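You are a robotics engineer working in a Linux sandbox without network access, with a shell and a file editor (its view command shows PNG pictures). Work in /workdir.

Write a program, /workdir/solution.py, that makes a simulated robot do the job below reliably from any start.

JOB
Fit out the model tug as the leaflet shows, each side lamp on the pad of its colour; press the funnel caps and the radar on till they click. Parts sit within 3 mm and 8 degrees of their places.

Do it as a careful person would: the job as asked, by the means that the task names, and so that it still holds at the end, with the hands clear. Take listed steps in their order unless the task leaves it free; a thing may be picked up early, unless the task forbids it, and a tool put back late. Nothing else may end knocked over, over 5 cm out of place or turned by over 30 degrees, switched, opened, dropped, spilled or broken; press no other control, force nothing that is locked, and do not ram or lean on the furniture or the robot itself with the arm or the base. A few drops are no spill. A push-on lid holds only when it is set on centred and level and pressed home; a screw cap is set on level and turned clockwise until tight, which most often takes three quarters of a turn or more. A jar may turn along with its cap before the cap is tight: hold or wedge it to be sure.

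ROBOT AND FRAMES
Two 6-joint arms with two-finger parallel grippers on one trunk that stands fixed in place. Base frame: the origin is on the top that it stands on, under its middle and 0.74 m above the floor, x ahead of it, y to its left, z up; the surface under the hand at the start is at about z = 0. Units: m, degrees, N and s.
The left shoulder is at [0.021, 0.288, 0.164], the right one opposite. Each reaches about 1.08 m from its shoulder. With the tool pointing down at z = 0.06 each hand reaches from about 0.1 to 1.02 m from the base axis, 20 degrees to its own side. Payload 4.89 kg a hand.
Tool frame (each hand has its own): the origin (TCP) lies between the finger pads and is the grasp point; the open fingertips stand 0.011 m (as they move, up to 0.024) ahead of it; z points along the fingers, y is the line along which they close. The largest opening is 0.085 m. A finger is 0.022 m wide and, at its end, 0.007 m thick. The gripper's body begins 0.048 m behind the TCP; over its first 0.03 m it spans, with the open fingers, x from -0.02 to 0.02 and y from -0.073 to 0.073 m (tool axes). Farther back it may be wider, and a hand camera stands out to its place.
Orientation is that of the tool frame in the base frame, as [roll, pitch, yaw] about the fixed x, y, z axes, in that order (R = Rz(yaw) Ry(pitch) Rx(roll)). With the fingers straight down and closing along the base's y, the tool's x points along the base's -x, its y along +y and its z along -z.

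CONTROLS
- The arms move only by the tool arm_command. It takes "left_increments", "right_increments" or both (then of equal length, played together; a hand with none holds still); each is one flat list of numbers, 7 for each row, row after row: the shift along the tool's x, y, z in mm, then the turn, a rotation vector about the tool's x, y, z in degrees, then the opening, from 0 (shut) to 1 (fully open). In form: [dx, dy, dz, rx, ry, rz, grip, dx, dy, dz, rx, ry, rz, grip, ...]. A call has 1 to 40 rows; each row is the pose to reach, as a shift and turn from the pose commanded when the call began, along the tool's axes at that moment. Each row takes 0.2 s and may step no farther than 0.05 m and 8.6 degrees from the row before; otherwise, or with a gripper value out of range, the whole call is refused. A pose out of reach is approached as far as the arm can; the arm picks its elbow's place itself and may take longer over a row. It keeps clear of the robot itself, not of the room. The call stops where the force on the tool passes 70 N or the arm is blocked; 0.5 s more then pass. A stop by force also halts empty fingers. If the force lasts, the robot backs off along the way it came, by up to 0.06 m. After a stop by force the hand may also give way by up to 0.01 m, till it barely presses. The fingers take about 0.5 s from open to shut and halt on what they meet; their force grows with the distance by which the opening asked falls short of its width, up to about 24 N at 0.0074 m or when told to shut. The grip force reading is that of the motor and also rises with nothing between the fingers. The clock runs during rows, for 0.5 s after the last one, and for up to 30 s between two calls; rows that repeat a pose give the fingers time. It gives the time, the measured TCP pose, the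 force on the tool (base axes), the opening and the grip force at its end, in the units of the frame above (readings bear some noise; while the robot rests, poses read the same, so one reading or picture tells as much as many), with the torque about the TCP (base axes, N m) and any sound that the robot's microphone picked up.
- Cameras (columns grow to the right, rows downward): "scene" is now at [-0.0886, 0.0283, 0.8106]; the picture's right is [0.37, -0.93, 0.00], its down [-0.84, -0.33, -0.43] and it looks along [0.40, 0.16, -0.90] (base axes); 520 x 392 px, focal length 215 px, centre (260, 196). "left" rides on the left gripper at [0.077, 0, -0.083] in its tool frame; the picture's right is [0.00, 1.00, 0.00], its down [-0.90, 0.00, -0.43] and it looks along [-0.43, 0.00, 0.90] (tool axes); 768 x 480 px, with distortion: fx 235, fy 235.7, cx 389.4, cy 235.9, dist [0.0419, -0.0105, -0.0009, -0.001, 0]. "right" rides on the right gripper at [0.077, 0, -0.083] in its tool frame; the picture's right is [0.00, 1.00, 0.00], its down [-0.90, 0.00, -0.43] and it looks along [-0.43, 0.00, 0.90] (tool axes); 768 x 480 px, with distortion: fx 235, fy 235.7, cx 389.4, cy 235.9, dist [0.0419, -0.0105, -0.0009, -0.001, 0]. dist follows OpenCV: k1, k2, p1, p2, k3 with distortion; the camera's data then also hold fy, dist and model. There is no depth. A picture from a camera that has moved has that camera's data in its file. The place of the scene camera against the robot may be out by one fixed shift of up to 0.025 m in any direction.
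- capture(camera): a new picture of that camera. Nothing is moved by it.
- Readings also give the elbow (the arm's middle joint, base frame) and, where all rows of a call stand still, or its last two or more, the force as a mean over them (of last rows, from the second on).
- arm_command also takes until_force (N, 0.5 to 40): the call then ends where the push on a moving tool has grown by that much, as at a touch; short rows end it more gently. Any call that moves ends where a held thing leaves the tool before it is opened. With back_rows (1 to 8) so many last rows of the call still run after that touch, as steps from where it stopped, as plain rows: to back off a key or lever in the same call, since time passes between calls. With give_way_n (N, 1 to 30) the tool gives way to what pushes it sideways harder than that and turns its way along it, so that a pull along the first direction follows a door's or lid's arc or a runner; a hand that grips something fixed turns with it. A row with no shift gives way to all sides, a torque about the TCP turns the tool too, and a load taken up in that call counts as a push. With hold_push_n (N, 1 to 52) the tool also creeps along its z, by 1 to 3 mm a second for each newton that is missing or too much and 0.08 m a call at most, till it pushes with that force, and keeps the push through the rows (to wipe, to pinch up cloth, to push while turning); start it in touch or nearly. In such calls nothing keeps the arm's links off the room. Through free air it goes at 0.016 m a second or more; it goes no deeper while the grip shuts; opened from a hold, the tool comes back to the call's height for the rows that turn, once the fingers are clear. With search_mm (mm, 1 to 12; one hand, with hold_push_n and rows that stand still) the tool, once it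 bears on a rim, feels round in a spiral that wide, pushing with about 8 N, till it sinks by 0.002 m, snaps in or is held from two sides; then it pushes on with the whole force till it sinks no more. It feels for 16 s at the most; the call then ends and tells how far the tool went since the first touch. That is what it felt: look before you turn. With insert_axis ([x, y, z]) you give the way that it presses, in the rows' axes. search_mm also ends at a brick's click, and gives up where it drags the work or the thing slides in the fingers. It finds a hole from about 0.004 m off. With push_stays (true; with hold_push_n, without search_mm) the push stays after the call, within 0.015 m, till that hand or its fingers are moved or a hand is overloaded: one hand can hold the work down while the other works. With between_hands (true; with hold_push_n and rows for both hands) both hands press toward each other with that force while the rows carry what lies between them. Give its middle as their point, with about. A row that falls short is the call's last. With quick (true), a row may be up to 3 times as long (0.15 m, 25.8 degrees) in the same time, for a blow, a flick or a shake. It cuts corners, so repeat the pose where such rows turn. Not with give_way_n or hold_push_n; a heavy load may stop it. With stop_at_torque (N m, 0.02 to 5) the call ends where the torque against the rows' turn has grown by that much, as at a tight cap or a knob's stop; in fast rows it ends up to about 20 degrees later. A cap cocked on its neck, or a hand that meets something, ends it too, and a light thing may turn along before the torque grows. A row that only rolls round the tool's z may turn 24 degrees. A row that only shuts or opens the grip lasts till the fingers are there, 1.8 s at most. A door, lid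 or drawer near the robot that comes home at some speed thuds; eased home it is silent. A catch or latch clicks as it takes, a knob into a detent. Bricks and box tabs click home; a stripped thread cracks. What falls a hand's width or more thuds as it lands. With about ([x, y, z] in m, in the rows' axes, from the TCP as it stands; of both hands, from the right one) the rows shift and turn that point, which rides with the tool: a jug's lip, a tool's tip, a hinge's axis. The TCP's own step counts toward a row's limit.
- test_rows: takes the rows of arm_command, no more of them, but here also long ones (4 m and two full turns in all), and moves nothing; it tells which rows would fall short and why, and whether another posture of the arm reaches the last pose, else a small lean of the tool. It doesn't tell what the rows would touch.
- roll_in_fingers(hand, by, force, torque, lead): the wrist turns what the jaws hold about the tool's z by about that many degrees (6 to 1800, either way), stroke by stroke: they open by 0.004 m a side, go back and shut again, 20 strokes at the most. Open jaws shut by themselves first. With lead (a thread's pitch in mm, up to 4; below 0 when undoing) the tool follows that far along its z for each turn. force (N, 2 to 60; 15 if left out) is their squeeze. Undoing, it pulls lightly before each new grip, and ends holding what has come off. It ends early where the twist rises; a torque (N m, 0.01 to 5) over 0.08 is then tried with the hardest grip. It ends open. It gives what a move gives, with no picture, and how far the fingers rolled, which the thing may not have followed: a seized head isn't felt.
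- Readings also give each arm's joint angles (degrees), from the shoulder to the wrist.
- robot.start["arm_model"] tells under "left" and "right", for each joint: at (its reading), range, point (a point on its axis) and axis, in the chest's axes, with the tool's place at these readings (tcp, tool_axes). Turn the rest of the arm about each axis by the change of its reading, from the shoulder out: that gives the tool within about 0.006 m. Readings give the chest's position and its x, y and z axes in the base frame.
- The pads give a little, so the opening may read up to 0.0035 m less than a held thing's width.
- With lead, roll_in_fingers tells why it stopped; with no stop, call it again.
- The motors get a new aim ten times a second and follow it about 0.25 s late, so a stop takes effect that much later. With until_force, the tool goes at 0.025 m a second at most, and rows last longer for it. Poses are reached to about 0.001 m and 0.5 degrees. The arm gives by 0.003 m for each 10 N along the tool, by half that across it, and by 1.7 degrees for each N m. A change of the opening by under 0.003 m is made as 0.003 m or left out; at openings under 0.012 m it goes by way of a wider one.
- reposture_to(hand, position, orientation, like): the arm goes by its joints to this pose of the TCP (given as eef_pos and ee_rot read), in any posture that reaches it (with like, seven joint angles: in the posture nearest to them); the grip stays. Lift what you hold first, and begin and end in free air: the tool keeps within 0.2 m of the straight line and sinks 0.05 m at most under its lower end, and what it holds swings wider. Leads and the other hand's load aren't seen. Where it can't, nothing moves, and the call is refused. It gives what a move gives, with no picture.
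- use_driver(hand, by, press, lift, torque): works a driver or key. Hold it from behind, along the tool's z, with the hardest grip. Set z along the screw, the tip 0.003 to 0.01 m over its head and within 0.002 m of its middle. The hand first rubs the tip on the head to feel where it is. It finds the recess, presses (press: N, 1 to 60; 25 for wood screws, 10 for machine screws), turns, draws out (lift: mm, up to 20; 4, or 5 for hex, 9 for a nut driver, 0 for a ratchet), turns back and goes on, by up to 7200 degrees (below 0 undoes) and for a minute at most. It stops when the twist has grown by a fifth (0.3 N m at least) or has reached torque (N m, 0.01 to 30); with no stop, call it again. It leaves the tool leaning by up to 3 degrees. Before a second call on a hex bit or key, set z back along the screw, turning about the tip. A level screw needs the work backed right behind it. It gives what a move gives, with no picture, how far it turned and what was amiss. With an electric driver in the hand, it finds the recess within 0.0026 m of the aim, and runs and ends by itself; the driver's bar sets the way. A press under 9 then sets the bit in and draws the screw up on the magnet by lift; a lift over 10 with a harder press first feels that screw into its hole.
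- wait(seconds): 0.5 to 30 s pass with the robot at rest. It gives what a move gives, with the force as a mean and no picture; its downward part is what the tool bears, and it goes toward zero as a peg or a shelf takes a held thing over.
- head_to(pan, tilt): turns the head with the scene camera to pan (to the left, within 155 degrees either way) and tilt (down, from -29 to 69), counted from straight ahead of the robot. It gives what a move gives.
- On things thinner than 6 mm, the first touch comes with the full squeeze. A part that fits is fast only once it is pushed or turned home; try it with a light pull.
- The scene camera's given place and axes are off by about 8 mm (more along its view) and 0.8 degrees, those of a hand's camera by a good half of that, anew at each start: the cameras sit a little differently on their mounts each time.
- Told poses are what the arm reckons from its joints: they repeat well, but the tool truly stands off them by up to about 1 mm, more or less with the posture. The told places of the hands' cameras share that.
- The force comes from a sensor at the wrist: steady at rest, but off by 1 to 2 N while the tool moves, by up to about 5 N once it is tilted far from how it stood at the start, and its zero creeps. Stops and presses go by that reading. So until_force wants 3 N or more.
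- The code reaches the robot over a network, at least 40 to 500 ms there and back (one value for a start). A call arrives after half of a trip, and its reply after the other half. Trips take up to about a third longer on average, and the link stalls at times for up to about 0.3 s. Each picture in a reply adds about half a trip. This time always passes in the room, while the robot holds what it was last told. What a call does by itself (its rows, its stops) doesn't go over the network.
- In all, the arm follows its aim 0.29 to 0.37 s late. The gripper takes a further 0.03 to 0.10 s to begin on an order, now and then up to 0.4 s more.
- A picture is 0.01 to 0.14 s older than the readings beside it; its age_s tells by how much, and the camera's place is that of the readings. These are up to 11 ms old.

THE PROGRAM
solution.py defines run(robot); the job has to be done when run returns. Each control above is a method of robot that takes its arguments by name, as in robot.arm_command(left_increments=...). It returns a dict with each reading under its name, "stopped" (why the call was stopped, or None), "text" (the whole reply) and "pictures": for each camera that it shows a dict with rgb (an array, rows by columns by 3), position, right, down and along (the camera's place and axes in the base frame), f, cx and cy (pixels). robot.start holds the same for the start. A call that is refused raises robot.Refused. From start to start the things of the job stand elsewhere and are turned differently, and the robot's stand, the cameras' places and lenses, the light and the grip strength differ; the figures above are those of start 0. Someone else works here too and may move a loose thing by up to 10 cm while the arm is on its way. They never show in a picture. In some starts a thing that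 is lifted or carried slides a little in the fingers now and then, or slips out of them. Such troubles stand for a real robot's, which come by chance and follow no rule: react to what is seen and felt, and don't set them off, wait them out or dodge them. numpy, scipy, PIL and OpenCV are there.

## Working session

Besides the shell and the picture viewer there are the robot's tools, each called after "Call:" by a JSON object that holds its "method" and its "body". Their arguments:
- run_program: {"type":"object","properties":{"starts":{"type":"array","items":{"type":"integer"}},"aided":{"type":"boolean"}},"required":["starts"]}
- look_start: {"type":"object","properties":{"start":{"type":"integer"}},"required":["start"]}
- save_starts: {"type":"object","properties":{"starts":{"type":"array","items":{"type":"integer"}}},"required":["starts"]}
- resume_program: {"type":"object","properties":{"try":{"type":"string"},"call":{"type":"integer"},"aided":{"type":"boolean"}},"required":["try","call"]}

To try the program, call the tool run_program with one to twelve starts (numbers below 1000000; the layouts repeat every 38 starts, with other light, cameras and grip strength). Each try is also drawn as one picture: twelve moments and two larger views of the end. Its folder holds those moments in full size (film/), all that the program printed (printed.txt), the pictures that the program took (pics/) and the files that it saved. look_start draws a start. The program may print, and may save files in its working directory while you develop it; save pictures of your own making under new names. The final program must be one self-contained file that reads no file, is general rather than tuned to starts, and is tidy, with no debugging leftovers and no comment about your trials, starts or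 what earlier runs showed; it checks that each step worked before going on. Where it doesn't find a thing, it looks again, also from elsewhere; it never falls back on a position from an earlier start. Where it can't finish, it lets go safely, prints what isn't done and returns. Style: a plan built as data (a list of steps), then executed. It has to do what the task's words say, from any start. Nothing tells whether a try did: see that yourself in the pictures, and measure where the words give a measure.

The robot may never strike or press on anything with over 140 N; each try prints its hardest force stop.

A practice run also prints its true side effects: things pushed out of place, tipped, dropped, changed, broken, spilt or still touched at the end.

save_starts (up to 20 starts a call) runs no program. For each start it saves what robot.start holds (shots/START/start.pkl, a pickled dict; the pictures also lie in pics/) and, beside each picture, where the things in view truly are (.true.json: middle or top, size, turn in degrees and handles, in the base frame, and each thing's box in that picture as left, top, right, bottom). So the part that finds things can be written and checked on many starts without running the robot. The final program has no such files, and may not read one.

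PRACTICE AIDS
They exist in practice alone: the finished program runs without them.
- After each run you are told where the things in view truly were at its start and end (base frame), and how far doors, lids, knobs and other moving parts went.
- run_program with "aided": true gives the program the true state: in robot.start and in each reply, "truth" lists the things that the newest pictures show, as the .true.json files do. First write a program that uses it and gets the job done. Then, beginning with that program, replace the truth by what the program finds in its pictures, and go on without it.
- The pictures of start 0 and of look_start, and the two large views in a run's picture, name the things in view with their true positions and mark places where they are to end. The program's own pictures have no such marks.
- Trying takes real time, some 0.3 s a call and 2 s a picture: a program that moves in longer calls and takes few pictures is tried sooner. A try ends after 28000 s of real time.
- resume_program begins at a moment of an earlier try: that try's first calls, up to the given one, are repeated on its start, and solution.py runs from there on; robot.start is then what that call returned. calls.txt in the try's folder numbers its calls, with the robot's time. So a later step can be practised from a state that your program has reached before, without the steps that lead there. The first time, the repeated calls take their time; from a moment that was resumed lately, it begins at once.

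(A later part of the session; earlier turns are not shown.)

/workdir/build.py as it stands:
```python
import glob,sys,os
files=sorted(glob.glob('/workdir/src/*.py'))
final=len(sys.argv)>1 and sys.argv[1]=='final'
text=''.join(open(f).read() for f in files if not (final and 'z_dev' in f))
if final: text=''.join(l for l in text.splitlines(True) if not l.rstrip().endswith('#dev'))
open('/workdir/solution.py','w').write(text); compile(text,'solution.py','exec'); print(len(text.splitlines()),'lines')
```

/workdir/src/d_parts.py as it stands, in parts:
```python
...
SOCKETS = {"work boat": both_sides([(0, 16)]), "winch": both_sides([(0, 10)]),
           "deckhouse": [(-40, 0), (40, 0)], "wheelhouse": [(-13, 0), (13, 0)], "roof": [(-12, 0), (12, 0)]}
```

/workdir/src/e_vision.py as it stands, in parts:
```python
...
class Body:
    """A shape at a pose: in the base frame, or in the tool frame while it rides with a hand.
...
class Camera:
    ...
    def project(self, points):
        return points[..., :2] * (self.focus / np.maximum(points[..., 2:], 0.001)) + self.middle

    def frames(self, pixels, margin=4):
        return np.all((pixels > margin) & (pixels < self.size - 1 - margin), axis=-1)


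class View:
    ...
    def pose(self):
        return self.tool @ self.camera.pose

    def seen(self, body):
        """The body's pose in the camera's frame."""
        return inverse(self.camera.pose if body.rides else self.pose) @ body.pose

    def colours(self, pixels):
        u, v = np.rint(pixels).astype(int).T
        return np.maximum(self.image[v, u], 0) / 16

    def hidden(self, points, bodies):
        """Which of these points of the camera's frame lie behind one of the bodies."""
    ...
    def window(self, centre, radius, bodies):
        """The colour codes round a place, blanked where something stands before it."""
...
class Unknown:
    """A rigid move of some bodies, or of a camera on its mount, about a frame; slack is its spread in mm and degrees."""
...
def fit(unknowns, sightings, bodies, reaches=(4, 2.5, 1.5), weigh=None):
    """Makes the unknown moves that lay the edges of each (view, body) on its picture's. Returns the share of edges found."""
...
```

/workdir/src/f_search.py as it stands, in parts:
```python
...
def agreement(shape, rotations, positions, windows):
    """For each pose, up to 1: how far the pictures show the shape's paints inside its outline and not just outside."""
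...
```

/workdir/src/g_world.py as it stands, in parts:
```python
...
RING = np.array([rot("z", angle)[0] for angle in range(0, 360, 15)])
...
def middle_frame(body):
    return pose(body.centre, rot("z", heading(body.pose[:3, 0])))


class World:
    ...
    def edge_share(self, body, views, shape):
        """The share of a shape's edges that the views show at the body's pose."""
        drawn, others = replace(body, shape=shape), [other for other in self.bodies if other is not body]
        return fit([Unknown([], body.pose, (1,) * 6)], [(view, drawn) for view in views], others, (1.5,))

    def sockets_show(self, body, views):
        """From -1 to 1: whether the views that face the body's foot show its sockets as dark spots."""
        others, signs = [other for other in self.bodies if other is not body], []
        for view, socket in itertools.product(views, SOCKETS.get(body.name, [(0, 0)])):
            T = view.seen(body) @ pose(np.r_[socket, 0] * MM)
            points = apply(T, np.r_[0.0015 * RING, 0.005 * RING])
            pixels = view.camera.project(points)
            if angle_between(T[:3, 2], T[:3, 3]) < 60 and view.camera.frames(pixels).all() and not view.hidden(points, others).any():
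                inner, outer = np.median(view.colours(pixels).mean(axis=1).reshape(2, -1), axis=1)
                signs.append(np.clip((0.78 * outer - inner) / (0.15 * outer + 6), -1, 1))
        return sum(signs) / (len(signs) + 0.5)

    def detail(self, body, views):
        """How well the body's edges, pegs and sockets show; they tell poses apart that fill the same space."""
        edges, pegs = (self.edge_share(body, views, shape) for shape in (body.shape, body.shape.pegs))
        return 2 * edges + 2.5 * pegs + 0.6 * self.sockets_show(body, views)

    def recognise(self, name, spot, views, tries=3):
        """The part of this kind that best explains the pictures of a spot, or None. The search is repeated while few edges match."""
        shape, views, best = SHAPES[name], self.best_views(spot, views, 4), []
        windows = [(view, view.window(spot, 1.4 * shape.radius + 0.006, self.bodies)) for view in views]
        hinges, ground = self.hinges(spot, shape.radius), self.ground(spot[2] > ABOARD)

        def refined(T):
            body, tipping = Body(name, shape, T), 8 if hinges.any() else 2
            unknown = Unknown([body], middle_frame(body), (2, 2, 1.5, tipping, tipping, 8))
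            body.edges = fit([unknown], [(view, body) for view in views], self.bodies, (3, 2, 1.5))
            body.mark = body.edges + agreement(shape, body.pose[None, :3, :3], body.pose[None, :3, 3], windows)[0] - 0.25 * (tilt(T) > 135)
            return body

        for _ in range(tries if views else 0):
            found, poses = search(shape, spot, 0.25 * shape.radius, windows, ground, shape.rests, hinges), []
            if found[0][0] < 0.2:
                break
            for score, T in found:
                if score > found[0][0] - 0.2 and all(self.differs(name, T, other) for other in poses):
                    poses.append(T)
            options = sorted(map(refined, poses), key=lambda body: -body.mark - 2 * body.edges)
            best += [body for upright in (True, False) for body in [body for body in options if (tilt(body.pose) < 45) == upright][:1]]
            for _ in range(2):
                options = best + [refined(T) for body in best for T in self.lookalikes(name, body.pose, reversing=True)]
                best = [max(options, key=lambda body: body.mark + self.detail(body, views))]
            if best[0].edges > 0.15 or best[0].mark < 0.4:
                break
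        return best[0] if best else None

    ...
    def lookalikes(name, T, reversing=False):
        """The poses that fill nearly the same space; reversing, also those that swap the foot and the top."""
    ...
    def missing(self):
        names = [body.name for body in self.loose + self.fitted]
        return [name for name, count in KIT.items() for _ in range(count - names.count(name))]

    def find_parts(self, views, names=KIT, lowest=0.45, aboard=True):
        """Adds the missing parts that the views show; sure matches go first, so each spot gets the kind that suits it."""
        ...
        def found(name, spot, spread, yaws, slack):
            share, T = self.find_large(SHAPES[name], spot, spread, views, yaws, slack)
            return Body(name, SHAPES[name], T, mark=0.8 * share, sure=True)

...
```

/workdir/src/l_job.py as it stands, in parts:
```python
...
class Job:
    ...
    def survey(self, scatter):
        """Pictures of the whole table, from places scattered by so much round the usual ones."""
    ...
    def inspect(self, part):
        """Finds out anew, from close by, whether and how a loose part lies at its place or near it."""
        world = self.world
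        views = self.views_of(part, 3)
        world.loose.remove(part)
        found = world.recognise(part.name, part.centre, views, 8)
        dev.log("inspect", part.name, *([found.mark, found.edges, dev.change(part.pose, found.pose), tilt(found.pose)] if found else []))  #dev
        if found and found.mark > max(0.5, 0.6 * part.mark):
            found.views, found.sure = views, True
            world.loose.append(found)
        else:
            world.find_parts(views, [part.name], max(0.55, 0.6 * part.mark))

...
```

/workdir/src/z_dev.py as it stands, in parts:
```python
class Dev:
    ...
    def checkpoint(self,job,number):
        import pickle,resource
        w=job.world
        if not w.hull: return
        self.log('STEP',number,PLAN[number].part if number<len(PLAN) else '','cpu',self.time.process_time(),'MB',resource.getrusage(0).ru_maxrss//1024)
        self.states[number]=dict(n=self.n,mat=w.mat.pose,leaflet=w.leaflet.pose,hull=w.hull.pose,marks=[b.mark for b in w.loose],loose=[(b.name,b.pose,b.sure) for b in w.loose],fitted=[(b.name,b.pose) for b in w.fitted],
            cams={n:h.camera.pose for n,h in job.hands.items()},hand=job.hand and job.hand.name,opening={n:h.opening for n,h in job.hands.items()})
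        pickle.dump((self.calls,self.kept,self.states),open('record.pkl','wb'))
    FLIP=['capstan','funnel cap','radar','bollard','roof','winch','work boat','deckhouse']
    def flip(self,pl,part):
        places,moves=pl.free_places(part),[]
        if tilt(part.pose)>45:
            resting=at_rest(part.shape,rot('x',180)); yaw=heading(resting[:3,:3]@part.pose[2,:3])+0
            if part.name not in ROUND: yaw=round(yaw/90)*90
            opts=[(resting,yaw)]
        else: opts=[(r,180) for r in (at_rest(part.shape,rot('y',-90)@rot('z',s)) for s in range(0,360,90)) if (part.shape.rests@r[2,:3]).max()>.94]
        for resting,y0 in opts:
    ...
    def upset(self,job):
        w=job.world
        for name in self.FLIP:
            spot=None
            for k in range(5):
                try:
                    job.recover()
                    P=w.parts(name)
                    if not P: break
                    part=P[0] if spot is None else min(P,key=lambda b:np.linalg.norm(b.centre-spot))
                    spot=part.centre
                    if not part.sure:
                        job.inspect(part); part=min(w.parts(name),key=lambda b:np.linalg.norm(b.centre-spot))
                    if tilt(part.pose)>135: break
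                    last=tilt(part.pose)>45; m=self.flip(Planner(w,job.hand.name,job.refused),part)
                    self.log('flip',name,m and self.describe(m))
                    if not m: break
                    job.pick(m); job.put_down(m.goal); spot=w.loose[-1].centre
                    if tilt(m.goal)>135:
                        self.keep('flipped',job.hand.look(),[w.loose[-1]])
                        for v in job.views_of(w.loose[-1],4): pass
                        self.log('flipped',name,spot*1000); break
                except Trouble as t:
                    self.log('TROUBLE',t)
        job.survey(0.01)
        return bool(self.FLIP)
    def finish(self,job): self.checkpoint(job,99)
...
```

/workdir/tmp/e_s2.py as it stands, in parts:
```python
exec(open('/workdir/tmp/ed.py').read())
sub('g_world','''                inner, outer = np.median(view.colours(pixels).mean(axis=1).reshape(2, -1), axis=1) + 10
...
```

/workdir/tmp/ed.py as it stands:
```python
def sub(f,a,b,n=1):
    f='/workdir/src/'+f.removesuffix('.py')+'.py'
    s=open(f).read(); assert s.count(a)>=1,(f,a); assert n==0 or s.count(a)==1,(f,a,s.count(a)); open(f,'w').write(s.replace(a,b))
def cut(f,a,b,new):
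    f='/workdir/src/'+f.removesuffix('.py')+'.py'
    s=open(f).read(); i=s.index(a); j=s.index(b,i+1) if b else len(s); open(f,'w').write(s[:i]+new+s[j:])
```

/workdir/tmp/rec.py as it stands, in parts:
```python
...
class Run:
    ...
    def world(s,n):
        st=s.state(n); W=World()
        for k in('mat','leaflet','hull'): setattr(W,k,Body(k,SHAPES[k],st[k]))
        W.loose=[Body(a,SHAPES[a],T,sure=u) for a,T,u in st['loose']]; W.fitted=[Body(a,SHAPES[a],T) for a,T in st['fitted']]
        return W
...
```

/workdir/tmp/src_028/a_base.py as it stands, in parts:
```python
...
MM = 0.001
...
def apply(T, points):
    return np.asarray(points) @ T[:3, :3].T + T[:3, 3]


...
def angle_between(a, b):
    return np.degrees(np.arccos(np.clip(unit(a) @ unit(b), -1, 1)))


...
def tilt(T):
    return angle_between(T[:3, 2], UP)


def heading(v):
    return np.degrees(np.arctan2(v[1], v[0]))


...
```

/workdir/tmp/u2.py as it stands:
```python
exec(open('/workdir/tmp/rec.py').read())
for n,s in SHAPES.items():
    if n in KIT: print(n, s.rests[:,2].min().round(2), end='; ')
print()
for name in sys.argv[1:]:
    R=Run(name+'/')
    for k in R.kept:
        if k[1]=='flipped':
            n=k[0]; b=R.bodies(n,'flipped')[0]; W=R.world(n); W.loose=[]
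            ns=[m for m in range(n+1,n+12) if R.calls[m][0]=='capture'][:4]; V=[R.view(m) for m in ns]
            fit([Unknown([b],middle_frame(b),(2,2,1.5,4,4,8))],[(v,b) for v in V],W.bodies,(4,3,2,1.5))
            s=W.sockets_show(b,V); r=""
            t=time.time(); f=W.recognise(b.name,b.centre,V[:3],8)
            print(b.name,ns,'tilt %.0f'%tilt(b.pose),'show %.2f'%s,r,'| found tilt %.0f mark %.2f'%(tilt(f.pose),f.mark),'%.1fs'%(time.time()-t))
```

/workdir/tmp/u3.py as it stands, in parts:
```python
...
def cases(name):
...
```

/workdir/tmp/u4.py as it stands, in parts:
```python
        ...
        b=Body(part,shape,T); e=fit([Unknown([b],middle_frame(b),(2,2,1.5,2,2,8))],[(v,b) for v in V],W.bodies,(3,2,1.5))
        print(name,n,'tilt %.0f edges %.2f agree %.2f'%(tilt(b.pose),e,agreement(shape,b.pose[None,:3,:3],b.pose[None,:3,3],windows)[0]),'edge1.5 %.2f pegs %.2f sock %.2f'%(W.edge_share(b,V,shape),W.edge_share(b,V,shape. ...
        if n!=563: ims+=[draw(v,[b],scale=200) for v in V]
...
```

```bash
cd /workdir && export OMP_NUM_THREADS=1 && python3 - <<'E'
exec(open('/workdir/tmp/ed.py').read())
cut('g_world','''        others, signs = [other''','''    def detail''','''        others, total, weight = [other for other in self.bodies if other is not body], 0, 0.5
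        for view, socket in itertools.product(views, SOCKETS.get(body.name, [(0, 0)])):
            T = view.seen(body) @ pose(np.r_[socket, 0] * MM)
            points, facing = apply(T, np.r_[0.0015 * RING, 0.005 * RING]), min(1, (70 - angle_between(T[:3, 2], T[:3, 3])) / 30)
            pixels = view.camera.project(points)
            if facing > 0 and view.camera.frames(pixels).all() and not view.hidden(points, others).any():
                inner, outer = np.median(view.colours(pixels).mean(axis=1).reshape(2, -1), axis=1)
                total += facing * np.clip((0.78 * outer - inner) / (0.15 * outer + 6), -1, 1)
                weight += facing
        return total / weight

''')
E
python3 tmp/u2.py 029_start290 029_start309 | tail -13
timeout 520 python3 tmp/u3.py 029_start309 029_start290 026_start283 $(ls runs | grep -E '^02[345]_') > tmp/u3.txt 2>&1; grep -v "   ok" tmp/u3.txt; grep "   ok" tmp/u3.txt | awk '{print $NF}' | sort -n | uniq -c | tr '\n' ';'
```

```text
capstan [85, 87, 89, 92] tilt 180 show 0.89  | found tilt 180 mark 1.08 0.3s
funnel cap [142, 144, 146, 148] tilt 179 show 0.89  | found tilt 179 mark 0.85 0.3s
roof [409, 411, 413, 415] tilt 180 show 0.94  | found tilt 180 mark 1.17 0.8s
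winch [462, 465, 467] tilt 180 show 0.92  | found tilt 180 mark 0.76 0.3s
work boat [524, 526, 528, 530] tilt 180 show 0.94  | found tilt 180 mark 0.82 0.2s
deckhouse [581, 583, 585, 587] tilt 180 show 0.93  | found tilt 180 mark 1.01 1.4s
capstan [92, 94, 96, 98] tilt 180 show 0.89  | found tilt 179 mark 0.98 0.4s
funnel cap [143, 145, 147, 149] tilt 179 show 0.84  | found tilt 178 mark 0.91 0.3s
bollard [293, 295, 297, 300] tilt 179 show 0.89  | found tilt 180 mark 0.92 0.3s
roof [358, 360, 362, 365] tilt 180 show 0.94  | found tilt 180 mark 1.14 1.0s
winch [418, 420, 422, 424] tilt 180 show 0.94  | found tilt 180 mark 0.90 0.4s
work boat [474, 476, 478, 480] tilt 180 show 0.94  | found tilt 180 mark 0.95 0.4s
deckhouse [530, 532, 534, 537] tilt 180 show -0.08  | found tilt 0 mark 1.29 0.7s
029_start309 512 deckhouse run tilt 90 tilt 90 mark 1.10 sock 0.00 tilt 90 mark 1.20 sock 0.00
029_start290 563 deckhouse run tilt 90 tilt 90 mark 1.16 sock 0.00 tilt 90 mark 1.04 sock 0.00
023_start266 390 wheelhouse run tilt 160 tilt 1 mark 0.46 sock 0.00 None
023_start268 306 funnel run tilt 90 tilt 90 mark 0.92 sock 0.00 tilt 91 mark 1.07 sock 0.25
025_start267 419 roof run tilt 23 tilt 0 mark 1.00 sock 0.00 tilt 0 mark 0.69 sock 0.00
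025_start267 585 searchlight run tilt 2 None None
025_start272 630 searchlight run tilt 4 None None
025_start274 632 searchlight run tilt 2 None None
254 [135.61802768707275, 170.50654768943787]
      1 -0.21;      1 -0.15;     38 0.00;      1 0.02;      1 0.08;      1 0.09;      1 0.11;      2 0.12;      1 0.13;      4 0.14;      3 0.17;      2 0.18;      1 0.19;      1 0.20;      2 0.23;      1 0.24;      1 0.25;      1 0.29;      3 0.30;      1 0.31;      1 0.33;      2 0.34;      2 0.37;      2 0.38;      1 0.39;      1 0.40;      1 0.42;      1 0.44;      1 0.46;      1 0.47;      4 0.50;      4 0.52;      1 0.54;      1 0.56;      1 0.64;      1 0.66;
```

View /workdir/tmp/o.png

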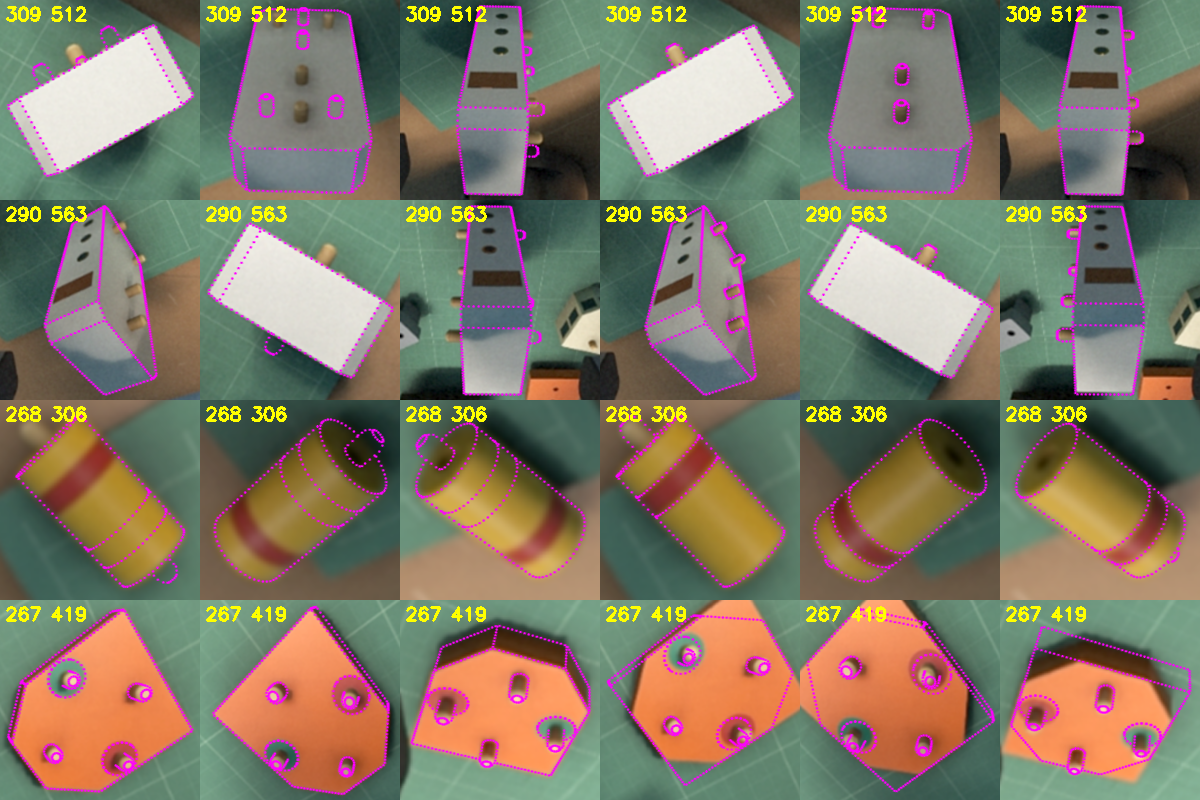

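```bash
cd /workdir && grep "sock -" tmp/u3.txt; grep -n "wheelhouse" runs/023_start266/log.txt | cut -c1-170; grep -n "roof" runs/025_start267/log.txt | cut -c1-170;  grep -n "funnel " runs/023_start268/log.txt | cut -c1-170
```

```text
   ok 029_start290 197 radar tilt 89 sock -0.21
   ok 023_start269 505 radar tilt 85 sock -0.15
190:335 649s STEP 10 wheelhouse cpu 140.87 MB 247
191:335 649s move wheelhouse final left at [419. 399.  27.] w46 tilt0 lean0>0 sure=False cost0.4
192:341 662s inspect wheelhouse 1.06 0.30 [0.1 -0.6 0.3 0.1 -0.1 0.3] 0.16
193:341 662s move wheelhouse final left at [420. 399.  27.] w46 tilt0 lean0>0 sure=True cost0.4
200:363 706s inspect wheelhouse
201:363 706s move wheelhouse aside left at [445. 289.  32.] w39 tilt90 lean0>0 sure=False cost-0.1
202:370 728s inspect wheelhouse 0.93 0.28 [0.0 0.4 0.0 -0.2 0.2 2.0] 90.10
203:370 728s move wheelhouse aside left at [445. 288.  32.] w39 tilt90 lean0>0 sure=True cost-0.2
210:390 774s inspect wheelhouse 0.16 0.02 [-15.0 57.7 36.2 -121.4 -109.8 19.2] 159.77
211:390 774s move wheelhouse final left at [386. 309.  27.] w46 tilt0 lean0>0 sure=False cost0.1
212:397 789s inspect wheelhouse 0.96 0.25 [-0.0 0.2 -0.0 0.1 0.3 -0.0] 0.13
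213:397 789s move wheelhouse final left at [386. 309.  27.] w46 tilt0 lean0>0 sure=True cost0.1
225:415 821s sits wheelhouse 0.53 0.18 [-0.1 0.3 -0.4 0.5 0.1 -0.5] [120.7 69.6 89.9 68.6]
236:411 798s STEP 13 roof cpu 121.72 MB 265
237:411 798s move roof final right at [432. 178.  18.] w58 tilt0 lean0>0 sure=False cost0.0
238:419 816s inspect roof 0.38 0.02 [-44.7 16.7 11.7 11.9 -19.3 25.3] 22.63
239:419 816s move roof final right at [368. 181.  19.] w58 tilt0 lean0>0 sure=False cost0.0
240:426 830s inspect roof 1.14 0.32 [-0.1 -0.2 -0.3 -0.1 -0.2 0.0] 0.29
241:426 830s move roof final right at [368. 181.  18.] w58 tilt0 lean0>0 sure=True cost0.0
253:444 860s sits roof 1.09 0.34 [0.3 -0.1 -0.4 -0.3 -0.2 0.4] [215.0 100.4 114.0 84.3]
156:261 526s STEP 8 funnel cpu 119.79 MB 248
157:261 526s move funnel final right at [  91. -102.   24.] w22 tilt0 lean0>0 sure=True cost0.0
169:280 560s sits funnel 0.84 0.24 [0.1 -0.2 0.1 -0.7 -0.2 -0.2] []
170:280 560s STEP 9 funnel cpu 121.36 MB 248
171:280 560s move funnel aside right at [ 492. -354.   10.] w22 tilt89 lean42>47 sure=False cost2.3
172:286 574s inspect funnel 1.01 0.26 [0.4 -0.7 0.2 -1.2 -0.9 -83.0] 90.40
173:286 574s move funnel aside right at [ 492. -354.   10.] w22 tilt90 lean43>47 sure=True cost2.3
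180:306 614s inspect funnel 1.10 0.32 [-24.3 -2.3 10.5 47.1 87.6 -72.9] 90.43
181:306 614s move funnel aside right at [ 444. -326.   18.] w22 tilt90 lean43>47 sure=True cost2.2
187:322 651s move funnel final right at [ 375. -186.   33.] w22 tilt0 lean0>0 sure=True cost0.0
200:341 681s sits funnel 0.79 0.22 [-0.5 -0.5 0.1 -0.5 0.7 0.3] []
217:366 726s STEP 11 funnel cap cpu 130.51 MB 248
218:366 726s move funnel cap final right at [ 374. -311.   16.] w23 tilt0 lean0>0 sure=True cost0.0
231:385 760s sits funnel cap 1.09 0.25 [0.2 -0.4 0.0 0.2 -0.0 0.1] []
234:390 771s STEP 12 funnel cap cpu 132.17 MB 248
235:390 771s move funnel cap final right at [ 329. -343.   12.] w23 tilt30 lean30>0 sure=False cost0.4
236:397 786s inspect funnel cap 1.09 0.25 [0.1 0.3 0.4 0.1 0.4 2.4] 29.90
237:397 786s move funnel cap final right at [ 329. -344.   12.] w23 tilt30 lean30>0 sure=True cost0.4
249:416 818s sits funnel cap 0.97 0.23 [0.2 -0.2 0.1 -0.1 -0.3 -0.8] []
379:616 1197s sits funnel cap 0.72 0.27 [0.4 0.1 -0.1 -0.2 -0.3 0.0] []
381:618 1200s sits funnel cap 0.70 0.23 [0.5 -0.1 -0.0 0.0 -0.3 -0.2] []
```

```bash
cd /workdir && export OMP_NUM_THREADS=1 && python3 - <<'E'
exec(open('/workdir/tmp/ed.py').read())
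cut('g_world','''            for _ in range(2):
                options = best +''','''            if best[0].edges > 0.15''','''            for _ in range(4):
                rivals = [refined(T) for body in best for T in self.lookalikes(name, body.pose, reversing=True)]
                best = [max(best + rivals, key=lambda body: body.mark + self.detail(body, views))]
                if best[0] not in rivals:
                    break
''')
E
cat > tmp/u5.py <<'E'
__name__='x'
exec(open('/workdir/tmp/u3.py').read())
for name,N in (('025_start267',419),('029_start309',512),('027_start291',218),('029_start290',563),('023_start268',306),('026_start283',418)):
  for R,n,part,spot,V,W,t0 in cases(name):
    if n!=N: continue
    print(name,n,part,end=': ')
    for k in range(8):
        f=W.recognise(part,spot,V,8); print(f and '%.2f/%.0f/%.0f'%(f.mark,tilt(f.pose),heading(f.pose[:3,0]if tilt(f.pose)<45 else f.pose[:3,2])),end=' ')
    print()
E
python3 tmp/u5.py; cat tmp/surv.py
```

```text
025_start267 419 roof: 1.00/0/8 1.01/0/8 1.00/0/8 1.00/0/8 1.01/0/8 0.69/0/-172 1.00/0/8 1.00/0/8 
029_start309 512 deckhouse: 1.20/90/-121 1.15/90/-120 1.22/90/-121 1.20/90/-121 1.22/90/-121 1.20/90/-121 1.21/90/-121 1.20/90/-121 
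027_start291 218 deckhouse: 1.23/6/130 1.28/6/131 1.28/6/131 1.17/6/130 1.28/6/131 1.28/6/131 1.17/6/130 1.28/6/131 
029_start290 563 deckhouse: 1.18/90/180 1.18/90/180 1.18/90/180 1.18/90/180 1.19/90/180 1.18/90/180 1.18/90/180 1.18/90/180 
023_start268 306 funnel: 1.07/91/-76 1.07/91/-76 0.99/95/-75 1.11/91/-76 1.05/91/-76 1.07/91/-76 1.05/91/-76 1.08/91/-76 
026_start283 418 searchlight: 0.87/90/-118 0.87/91/-118 0.87/91/-117 0.87/91/-118 0.87/91/-118 0.87/91/-118 0.88/91/-117 0.87/91/-117 
exec(open('tmp/rec.py').read())
for d in sys.argv[1:]:
    R=Run(d+'/'); n0=R.states[0]['n']; ns=[n for n in range(1,n0+1) if R.calls[n][0]=='capture']; V=[R.view(n) for n in ns[2:]]; W=R.world(n0); old=W.loose; om=R.states[0]['marks']; W.loose=[]
    t=time.time(); W.find_parts(V,aboard=False)
    w=[b for b in W.loose if b.name=='winch']
    print(d[-3:],round(time.time()-t),'missing',W.missing(),'mean %.2f (was %.2f)'%(np.mean([b.mark for b in W.loose]),np.mean(om)),'winch',[(round(float(b.mark),2),round(float(b.edges),2)) for b in w],[round(float(m),2) for o,m in zip(old,om) if o.name=='winch'],[f'{b.name} {b.mark:.2f} {b.edges:.2f} t{tilt(b.pose):.0f} {(b.centre*1000).round()}' for b in W.loose if b.mark<.7 or b.edges<.15 or min([np.linalg.norm(o.centre-b.centre) for o in old if o.name==b.name]+[1])>.003],flush=True)
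```

```bash
cd /workdir && export OMP_NUM_THREADS=1 && cat > tmp/u6.py <<'E'
__name__='x'
exec(open('/workdir/tmp/u3.py').read())
for R,n,part,spot,V,W,t0 in cases('025_start267'):
    if n!=419: continue
    for k in range(30):
        f=W.recognise(part,spot,V,8)
        if f and f.mark<.8: break
    shape=f.shape; print(k,spot,f.centre)
    windows=[(v,v.window(spot,1.4*shape.radius+.006,W.bodies)) for v in V]
    for T in [f.pose]+W.lookalikes(part,f.pose,True):
        b=Body(part,shape,T); e=fit([Unknown([b],middle_frame(b),(2,2,1.5,2,2,8))],[(v,b) for v in V],W.bodies,(3,2,1.5))
        print(b.centre*1000,'tilt %.0f edges %.2f agree %.2f'%(tilt(b.pose),e,agreement(shape,b.pose[None,:3,:3],b.pose[None,:3,3],windows)[0]),'edge1.5 %.2f pegs %.2f sock %.2f'%(W.edge_share(b,V,shape),W.edge_share(b,V,shape.pegs),W.sockets_show(b,V)))
E
python3 tmp/u6.py
```

```text
5 [0.43 0.18 0.02] [0.37 0.18 0.02]
[367.77 180.92  18.73] tilt 0 edges 0.17 agree 0.53 edge1.5 0.17 pegs 0.19 sock 0.00
[367.37 180.08  18.72] tilt 4 edges 0.06 agree 0.46 edge1.5 0.06 pegs 0.13 sock 0.00
[367.76 180.88  18.68] tilt 0 edges 0.35 agree 0.65 edge1.5 0.35 pegs 0.28 sock 0.00
[367.17 181.04  18.84] tilt 3 edges 0.05 agree 0.48 edge1.5 0.06 pegs 0.10 sock 0.00
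[367.74 180.86   9.78] tilt 180 edges 0.22 agree 0.48 edge1.5 0.23 pegs 0.00 sock -0.77
[367.65 180.7   10.03] tilt 176 edges 0.07 agree 0.54 edge1.5 0.07 pegs 0.09 sock -0.81
[367.73 180.86   9.7 ] tilt 180 edges 0.44 agree 0.58 edge1.5 0.45 pegs 0.00 sock -0.88
[367.81 180.6   10.13] tilt 176 edges 0.07 agree 0.49 edge1.5 0.07 pegs 0.13 sock -0.92
```

```bash
cd /workdir && export OMP_NUM_THREADS=1 && python3 - <<'E'
exec(open('/workdir/tmp/ed.py').read())
sub('g_world','''            for _ in range(4):
                rivals''','''            for _ in range(8):
                rivals''')
E
python3 tmp/u6.py | head -1
cat > tmp/u7.py <<'E'
exec(open('/workdir/tmp/rec.py').read())
for d in sys.argv[1:]:
    R=Run(d+'/'); ns=[n for n in range(1,len(R.calls)) if R.calls[n][0]=='capture']; n0=R.states[0]['n']
    V=[R.view(n) for n in ns[-18:]]; st=R.states[99]; W=R.world(st['n']); old=W.loose; W.loose=[]
    t=time.time(); W.find_parts(V)
    print(d,round(time.time()-t),'missing',W.missing())
    for b in W.loose:
        o=min((o for o in old if o.name==b.name),key=lambda o:np.linalg.norm(o.centre-b.centre))
        if tilt(o.pose)>45 or tilt(b.pose)>45: print('  ',b.name,'mark %.2f tilt %.0f (%.0f) off %.0f'%(b.mark,tilt(b.pose),tilt(o.pose),1000*np.linalg.norm(o.centre-b.centre)),b.sure)
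E
python3 tmp/u7.py 029_start290 029_start309; timeout 400 python3 tmp/surv.py 027_start297 027_start291 027_start292 026_start283 026_start280 026_start287 027_start300 027_start295
```

```text
20 [0.43 0.18 0.02] [0.37 0.18 0.02]
029_start290 47 missing []
   radar mark 1.16 tilt 89 (90) off 1 False
   bollard mark 1.13 tilt 82 (90) off 2 False
   capstan mark 1.07 tilt 180 (180) off 0 False
   roof mark 1.03 tilt 180 (180) off 1 False
   deckhouse mark 0.93 tilt 180 (180) off 0 False
   funnel cap mark 0.84 tilt 179 (180) off 1 False
   winch mark 0.76 tilt 180 (180) off 3 False
   work boat mark 0.62 tilt 179 (180) off 1 False
029_start309 50 missing []
   deckhouse mark 1.20 tilt 0 (180) off 7 False
   roof mark 1.13 tilt 180 (180) off 1 False
   radar mark 1.12 tilt 89 (90) off 1 False
   bollard mark 0.98 tilt 84 (81) off 1 False
   funnel mark 0.98 tilt 90 (90) off 1 False
   capstan mark 0.94 tilt 179 (180) off 1 False
   funnel cap mark 0.87 tilt 180 (180) off 1 False
   winch mark 0.85 tilt 180 (180) off 1 False
   bollard mark 0.79 tilt 180 (179) off 0 False
   work boat mark 0.62 tilt 179 (180) off 1 False
297 33 missing [] mean 1.13 (was 1.08) winch [(0.86, 0.27)] [0.85] ['deckhouse 1.32 0.43 t0 [244. 311.  26.]']
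291 53 missing [] mean 1.10 (was 1.09) winch [(0.81, 0.26)] [0.8] []
292 48 missing [] mean 1.07 (was 1.07) winch [(0.84, 0.23)] [0.84] []
283 39 missing [] mean 1.07 (was 1.06) winch [(0.86, 0.18)] [0.84] ['work boat 0.69 0.21 t1 [445.  87.  16.]']
280 38 missing [] mean 1.10 (was 1.08) winch [(0.79, 0.26)] [0.78] []
287 50 missing [] mean 1.05 (was 1.05) winch [(0.83, 0.19)] [0.8] []
300 39 missing [] mean 1.09 (was 1.09) winch [(0.87, 0.25)] [0.86] []
295 51 missing [] mean 1.11 (was 1.10) winch [(0.85, 0.28)] [0.85] []
```

```bash
cd /workdir && export OMP_NUM_THREADS=1 && cat > tmp/u6.py <<'E'
__name__='x'
exec(open('/workdir/tmp/u3.py').read())
LOG=[]
od=World.detail
def detail(s,b,v):
    d=od(s,b,v); LOG.append('%s t%.0f h%.0f m%.2f d%.2f'%((b.centre*1000).round(),tilt(b.pose),heading(b.pose[:3,0]),b.mark,d)); return d
World.detail=detail
for R,n,part,spot,V,W,t0 in cases('025_start267'):
    if n!=419: continue
    W.__class__=World; bad=0
    for k in range(40):
        LOG.clear(); f=W.recognise(part,spot,V,8)
        if f and f.mark<.8: print(k,f.mark,len(LOG)); print('\n'.join(LOG[-17:])); break
E
python3 tmp/u6.py; sed -n '/def recognise/,/return best/p' src/g_world.py
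```

```text
20 0.6361664968696037 192
[370. 177.  11.] t177 h-83 m0.38 d0.25
[368. 180.  10.] t175 h-173 m0.37 d-0.32
[370. 178.  11.] t177 h98 m0.36 d0.43
[371. 179.  21.] t9 h86 m0.61 d0.20
[371. 179.  22.] t8 h176 m0.49 d0.20
[372. 179.  22.] t10 h-95 m0.48 d0.18
[371. 180.  13.] t172 h-4 m0.37 d-0.39
[371. 180.  13.] t169 h-96 m0.28 d-0.14
[371. 180.  13.] t172 h176 m0.23 d-0.41
[371. 180.  12.] t171 h86 m0.38 d0.16
[373. 186.  29.] t131 h-118 m0.34 d-0.47
[373. 186.  29.] t132 h132 m0.41 d-0.31
[373. 186.  28.] t132 h62 m0.43 d-0.45
[380. 185.  28.] t132 h133 m0.31 d-0.44
[380. 186.  28.] t131 h63 m0.21 d-0.43
[381. 186.  29.] t131 h-49 m0.18 d-0.42
[380. 186.  28.] t132 h-118 m0.22 d-0.39
    def recognise(self, name, spot, views, tries=3):
        """The part of this kind that best explains the pictures of a spot, or None. The search is repeated while few edges match."""
        shape, views, best = SHAPES[name], self.best_views(spot, views, 4), []
        windows = [(view, view.window(spot, 1.4 * shape.radius + 0.006, self.bodies)) for view in views]
        hinges, ground = self.hinges(spot, shape.radius), self.ground(spot[2] > ABOARD)

        def refined(T):
            body, tipping = Body(name, shape, T), 8 if hinges.any() else 2
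            unknown = Unknown([body], middle_frame(body), (2, 2, 1.5, tipping, tipping, 8))
            body.edges = fit([unknown], [(view, body) for view in views], self.bodies, (3, 2, 1.5))
            body.mark = body.edges + agreement(shape, body.pose[None, :3, :3], body.pose[None, :3, 3], windows)[0] - 0.25 * (tilt(T) > 135)
            return body

        for _ in range(tries if views else 0):
            found, poses = search(shape, spot, 0.25 * shape.radius, windows, ground, shape.rests, hinges), []
            if found[0][0] < 0.2:
                break
            for score, T in found:
                if score > found[0][0] - 0.2 and all(self.differs(name, T, other) for other in poses):
                    poses.append(T)
            options = sorted(map(refined, poses), key=lambda body: -body.mark - 2 * body.edges)
            best += [body for upright in (True, False) for body in [body for body in options if (tilt(body.pose) < 45) == upright][:1]]
            for _ in range(8):
                rivals = [refined(T) for body in best for T in self.lookalikes(name, body.pose, reversing=True)]
                best = [max(best + rivals, key=lambda body: body.mark + self.detail(body, views))]
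                if best[0] not in rivals:
                    break
            if best[0].edges > 0.15 or best[0].mark < 0.4:
                break
        return best[0] if best else None
```

```bash
cd /workdir && export OMP_NUM_THREADS=1 && python3 - <<'E'
exec(open('/workdir/tmp/ed.py').read())
sub('l_job','''            found.views, found.sure = views, True
''','''            found.views, found.sure = views, np.linalg.norm(found.centre - part.centre) < 0.03
''')
sub('z_dev',"    FLIP=['capstan','funnel cap','radar','bollard','roof','winch','work boat','deckhouse']","    FLIP=[]")
sub('z_dev',"        job.survey(0.01)\n","        if self.FLIP: job.survey(0.01)\n")
E
python3 build.py; tail -3 runs/029_start290/calls.txt | cut -c1-150; tail -3 runs/029_start309/calls.txt | cut -c1-150
```

```text
2242 lines
628 1344.7 s capture
629 1349.8 s arm_command
630 1351.3 s arm_command
577 1255.6 s arm_command
578 1255.7 s capture
579 1260.3 s arm_command
```

Call:
{"method": "resume_program", "body": {"try": "029_start290", "call": 630}}

```text
start 290: the program ran to its end; ended at 1361 s after 9 calls; force stops 0; side effects: none; picture: runs/030_start290/film.png
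truly, at the start (base frame, m): tug hull middle [0.265, -0.045, 0.046], turned -90.0 degrees; deckhouse middle [0.192, 0.337, 0.026], turned -64.0 degrees; wheelhouse middle [0.413, 0.225, 0.027], turned 74.0 degrees; funnel middle [0.05, -0.103, 0.024], turned 31.0 degrees; funnel middle [0.238, -0.359, 0.032], turned 104.0 degrees; wheelhouse roof middle [0.413, 0.094, 0.019], turned 114.0 degrees; mast middle [0.447, -0.007, 0.039], turned -48.0 degrees; searchlight middle [0.408, -0.447, 0.013], turned 55.0 degrees; red side lamp middle [0.495, -0.303, 0.01], turned -4.0 degrees; green side lamp middle [0.434, -0.128, 0.018], turned -157.0 degrees; towing winch middle [0.455, 0.353, 0.022], turned 176.0 degrees; work boat middle [0.295, 0.174, 0.017], turned -137.0 degrees; capstan middle [0.281, -0.279, 0.021], turned 140.0 degrees; bollard middle [0.506, -0.406, 0.01], turned 58.0 degrees; bollard middle [0.505, -0.355, 0.01], turned -90.0 degrees; bollard middle [0.395, -0.186, 0.018], turned 6.0 degrees
truly, at the end (base frame, m): tug hull middle [0.265, -0.045, 0.046], turned -90.0 degrees; deckhouse middle [0.314, 0.295, 0.027], turned -180.0 degrees; wheelhouse middle [0.413, 0.225, 0.027], turned 74.0 degrees; funnel middle [0.05, -0.103, 0.024], turned 31.0 degrees; funnel middle [0.238, -0.359, 0.032], turned 104.0 degrees; wheelhouse roof middle [0.394, 0.115, 0.019], turned -90.0 degrees; mast middle [0.447, -0.007, 0.039], turned -48.0 degrees; searchlight middle [0.408, -0.447, 0.013], turned 55.0 degrees; red side lamp middle [0.495, -0.303, 0.01], turned -4.0 degrees; green side lamp middle [0.434, -0.128, 0.018], turned -157.0 degrees; towing winch middle [0.237, 0.216, 0.024], turned -59.0 degrees; work boat middle [0.395, -0.345, 0.017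], turned -89.0 degrees; capstan middle [0.395, -0.265, 0.021], turned 150.0 degrees; bollard middle [0.506, -0.406, 0.01], turned 58.0 degrees; bollard middle [0.505, -0.355, 0.01], turned -90.0 degrees; bollard middle [0.395, -0.186, 0.018], turned 6.0 degrees
stopped in row 7 (left hand): the arm was blocked (forearm on something outside); the commanded pose is now the measured one
Not done: bollard, bollard, bollard, bollard, capstan, work boat, winch, deckhouse, funnel, funnel, wheelhouse, funnel cap, funnel cap, roof, searchlight, green lamp, red lamp, mast, radar
```

Call:
{"method": "resume_program", "body": {"try": "029_start309", "call": 579}}

```text
start 309: the program ran to its end; ended at 2954 s after 804 calls; force stops 0; side effects: none; picture: runs/031_start309/film.png
truly, at the start (base frame, m): tug hull middle [0.265, 0.055, 0.046], turned -90.0 degrees; deckhouse middle [0.314, 0.333, 0.027], turned -86.0 degrees; wheelhouse middle [0.459, 0.264, 0.027], turned 13.0 degrees; funnel middle [0.211, -0.153, 0.032], turned 107.0 degrees; funnel middle [0.3, -0.378, 0.011], turned 0.0 degrees; wheelhouse roof middle [0.432, 0.338, 0.019], turned 179.0 degrees; mast middle [0.345, 0.067, 0.039], turned -115.0 degrees; searchlight middle [0.339, -0.346, 0.013], turned -65.0 degrees; red side lamp middle [0.465, -0.124, 0.018], turned -21.0 degrees; green side lamp middle [0.506, -0.246, 0.01], turned -30.0 degrees; towing winch middle [0.487, 0.458, 0.02], turned -145.0 degrees; work boat middle [0.378, 0.193, 0.017], turned -29.0 degrees; capstan middle [0.436, -0.33, 0.021], turned 105.0 degrees; bollard middle [0.37, -0.297, 0.018], turned -1.0 degrees; bollard middle [0.439, -0.04, 0.018], turned 16.0 degrees; bollard middle [0.494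, -0.304, 0.007], turned -89.0 degrees
truly, at the end (base frame, m): tug hull middle [0.265, 0.055, 0.046], turned -90.0 degrees; deckhouse middle [0.265, 0.033, 0.093], turned -90.0 degrees; wheelhouse middle [0.266, 0.003, 0.121], turned -90.0 degrees; funnel middle [0.28, 0.07, 0.126], turned 143.0 degrees; funnel middle [0.25, 0.07, 0.126], turned 146.0 degrees; wheelhouse roof middle [0.266, 0.003, 0.143], turned -89.0 degrees; mast middle [0.266, 0.023, 0.175], turned -34.0 degrees; searchlight middle [0.266, -0.017, 0.157], turned -90.0 degrees; red side lamp middle [0.287, 0.004, 0.154], turned 41.0 degrees; green side lamp middle [0.244, 0.004, 0.154], turned 48.0 degrees; towing winch middle [0.265, 0.121, 0.09], turned 89.0 degrees; work boat middle [0.265, 0.167, 0.083], turned 90.0 degrees; capstan middle [0.265, -0.085, 0.087], turned 28.0 degrees; bollard middle [0.292, -0.053, 0.084], turned -171.0 degrees; bollard middle [0.243, 0.203, 0.084], turned 49.0 degrees; bollard middle [0.238, -0.053, 0.084], turned -54.0 degrees
The tug is fitted out.
```

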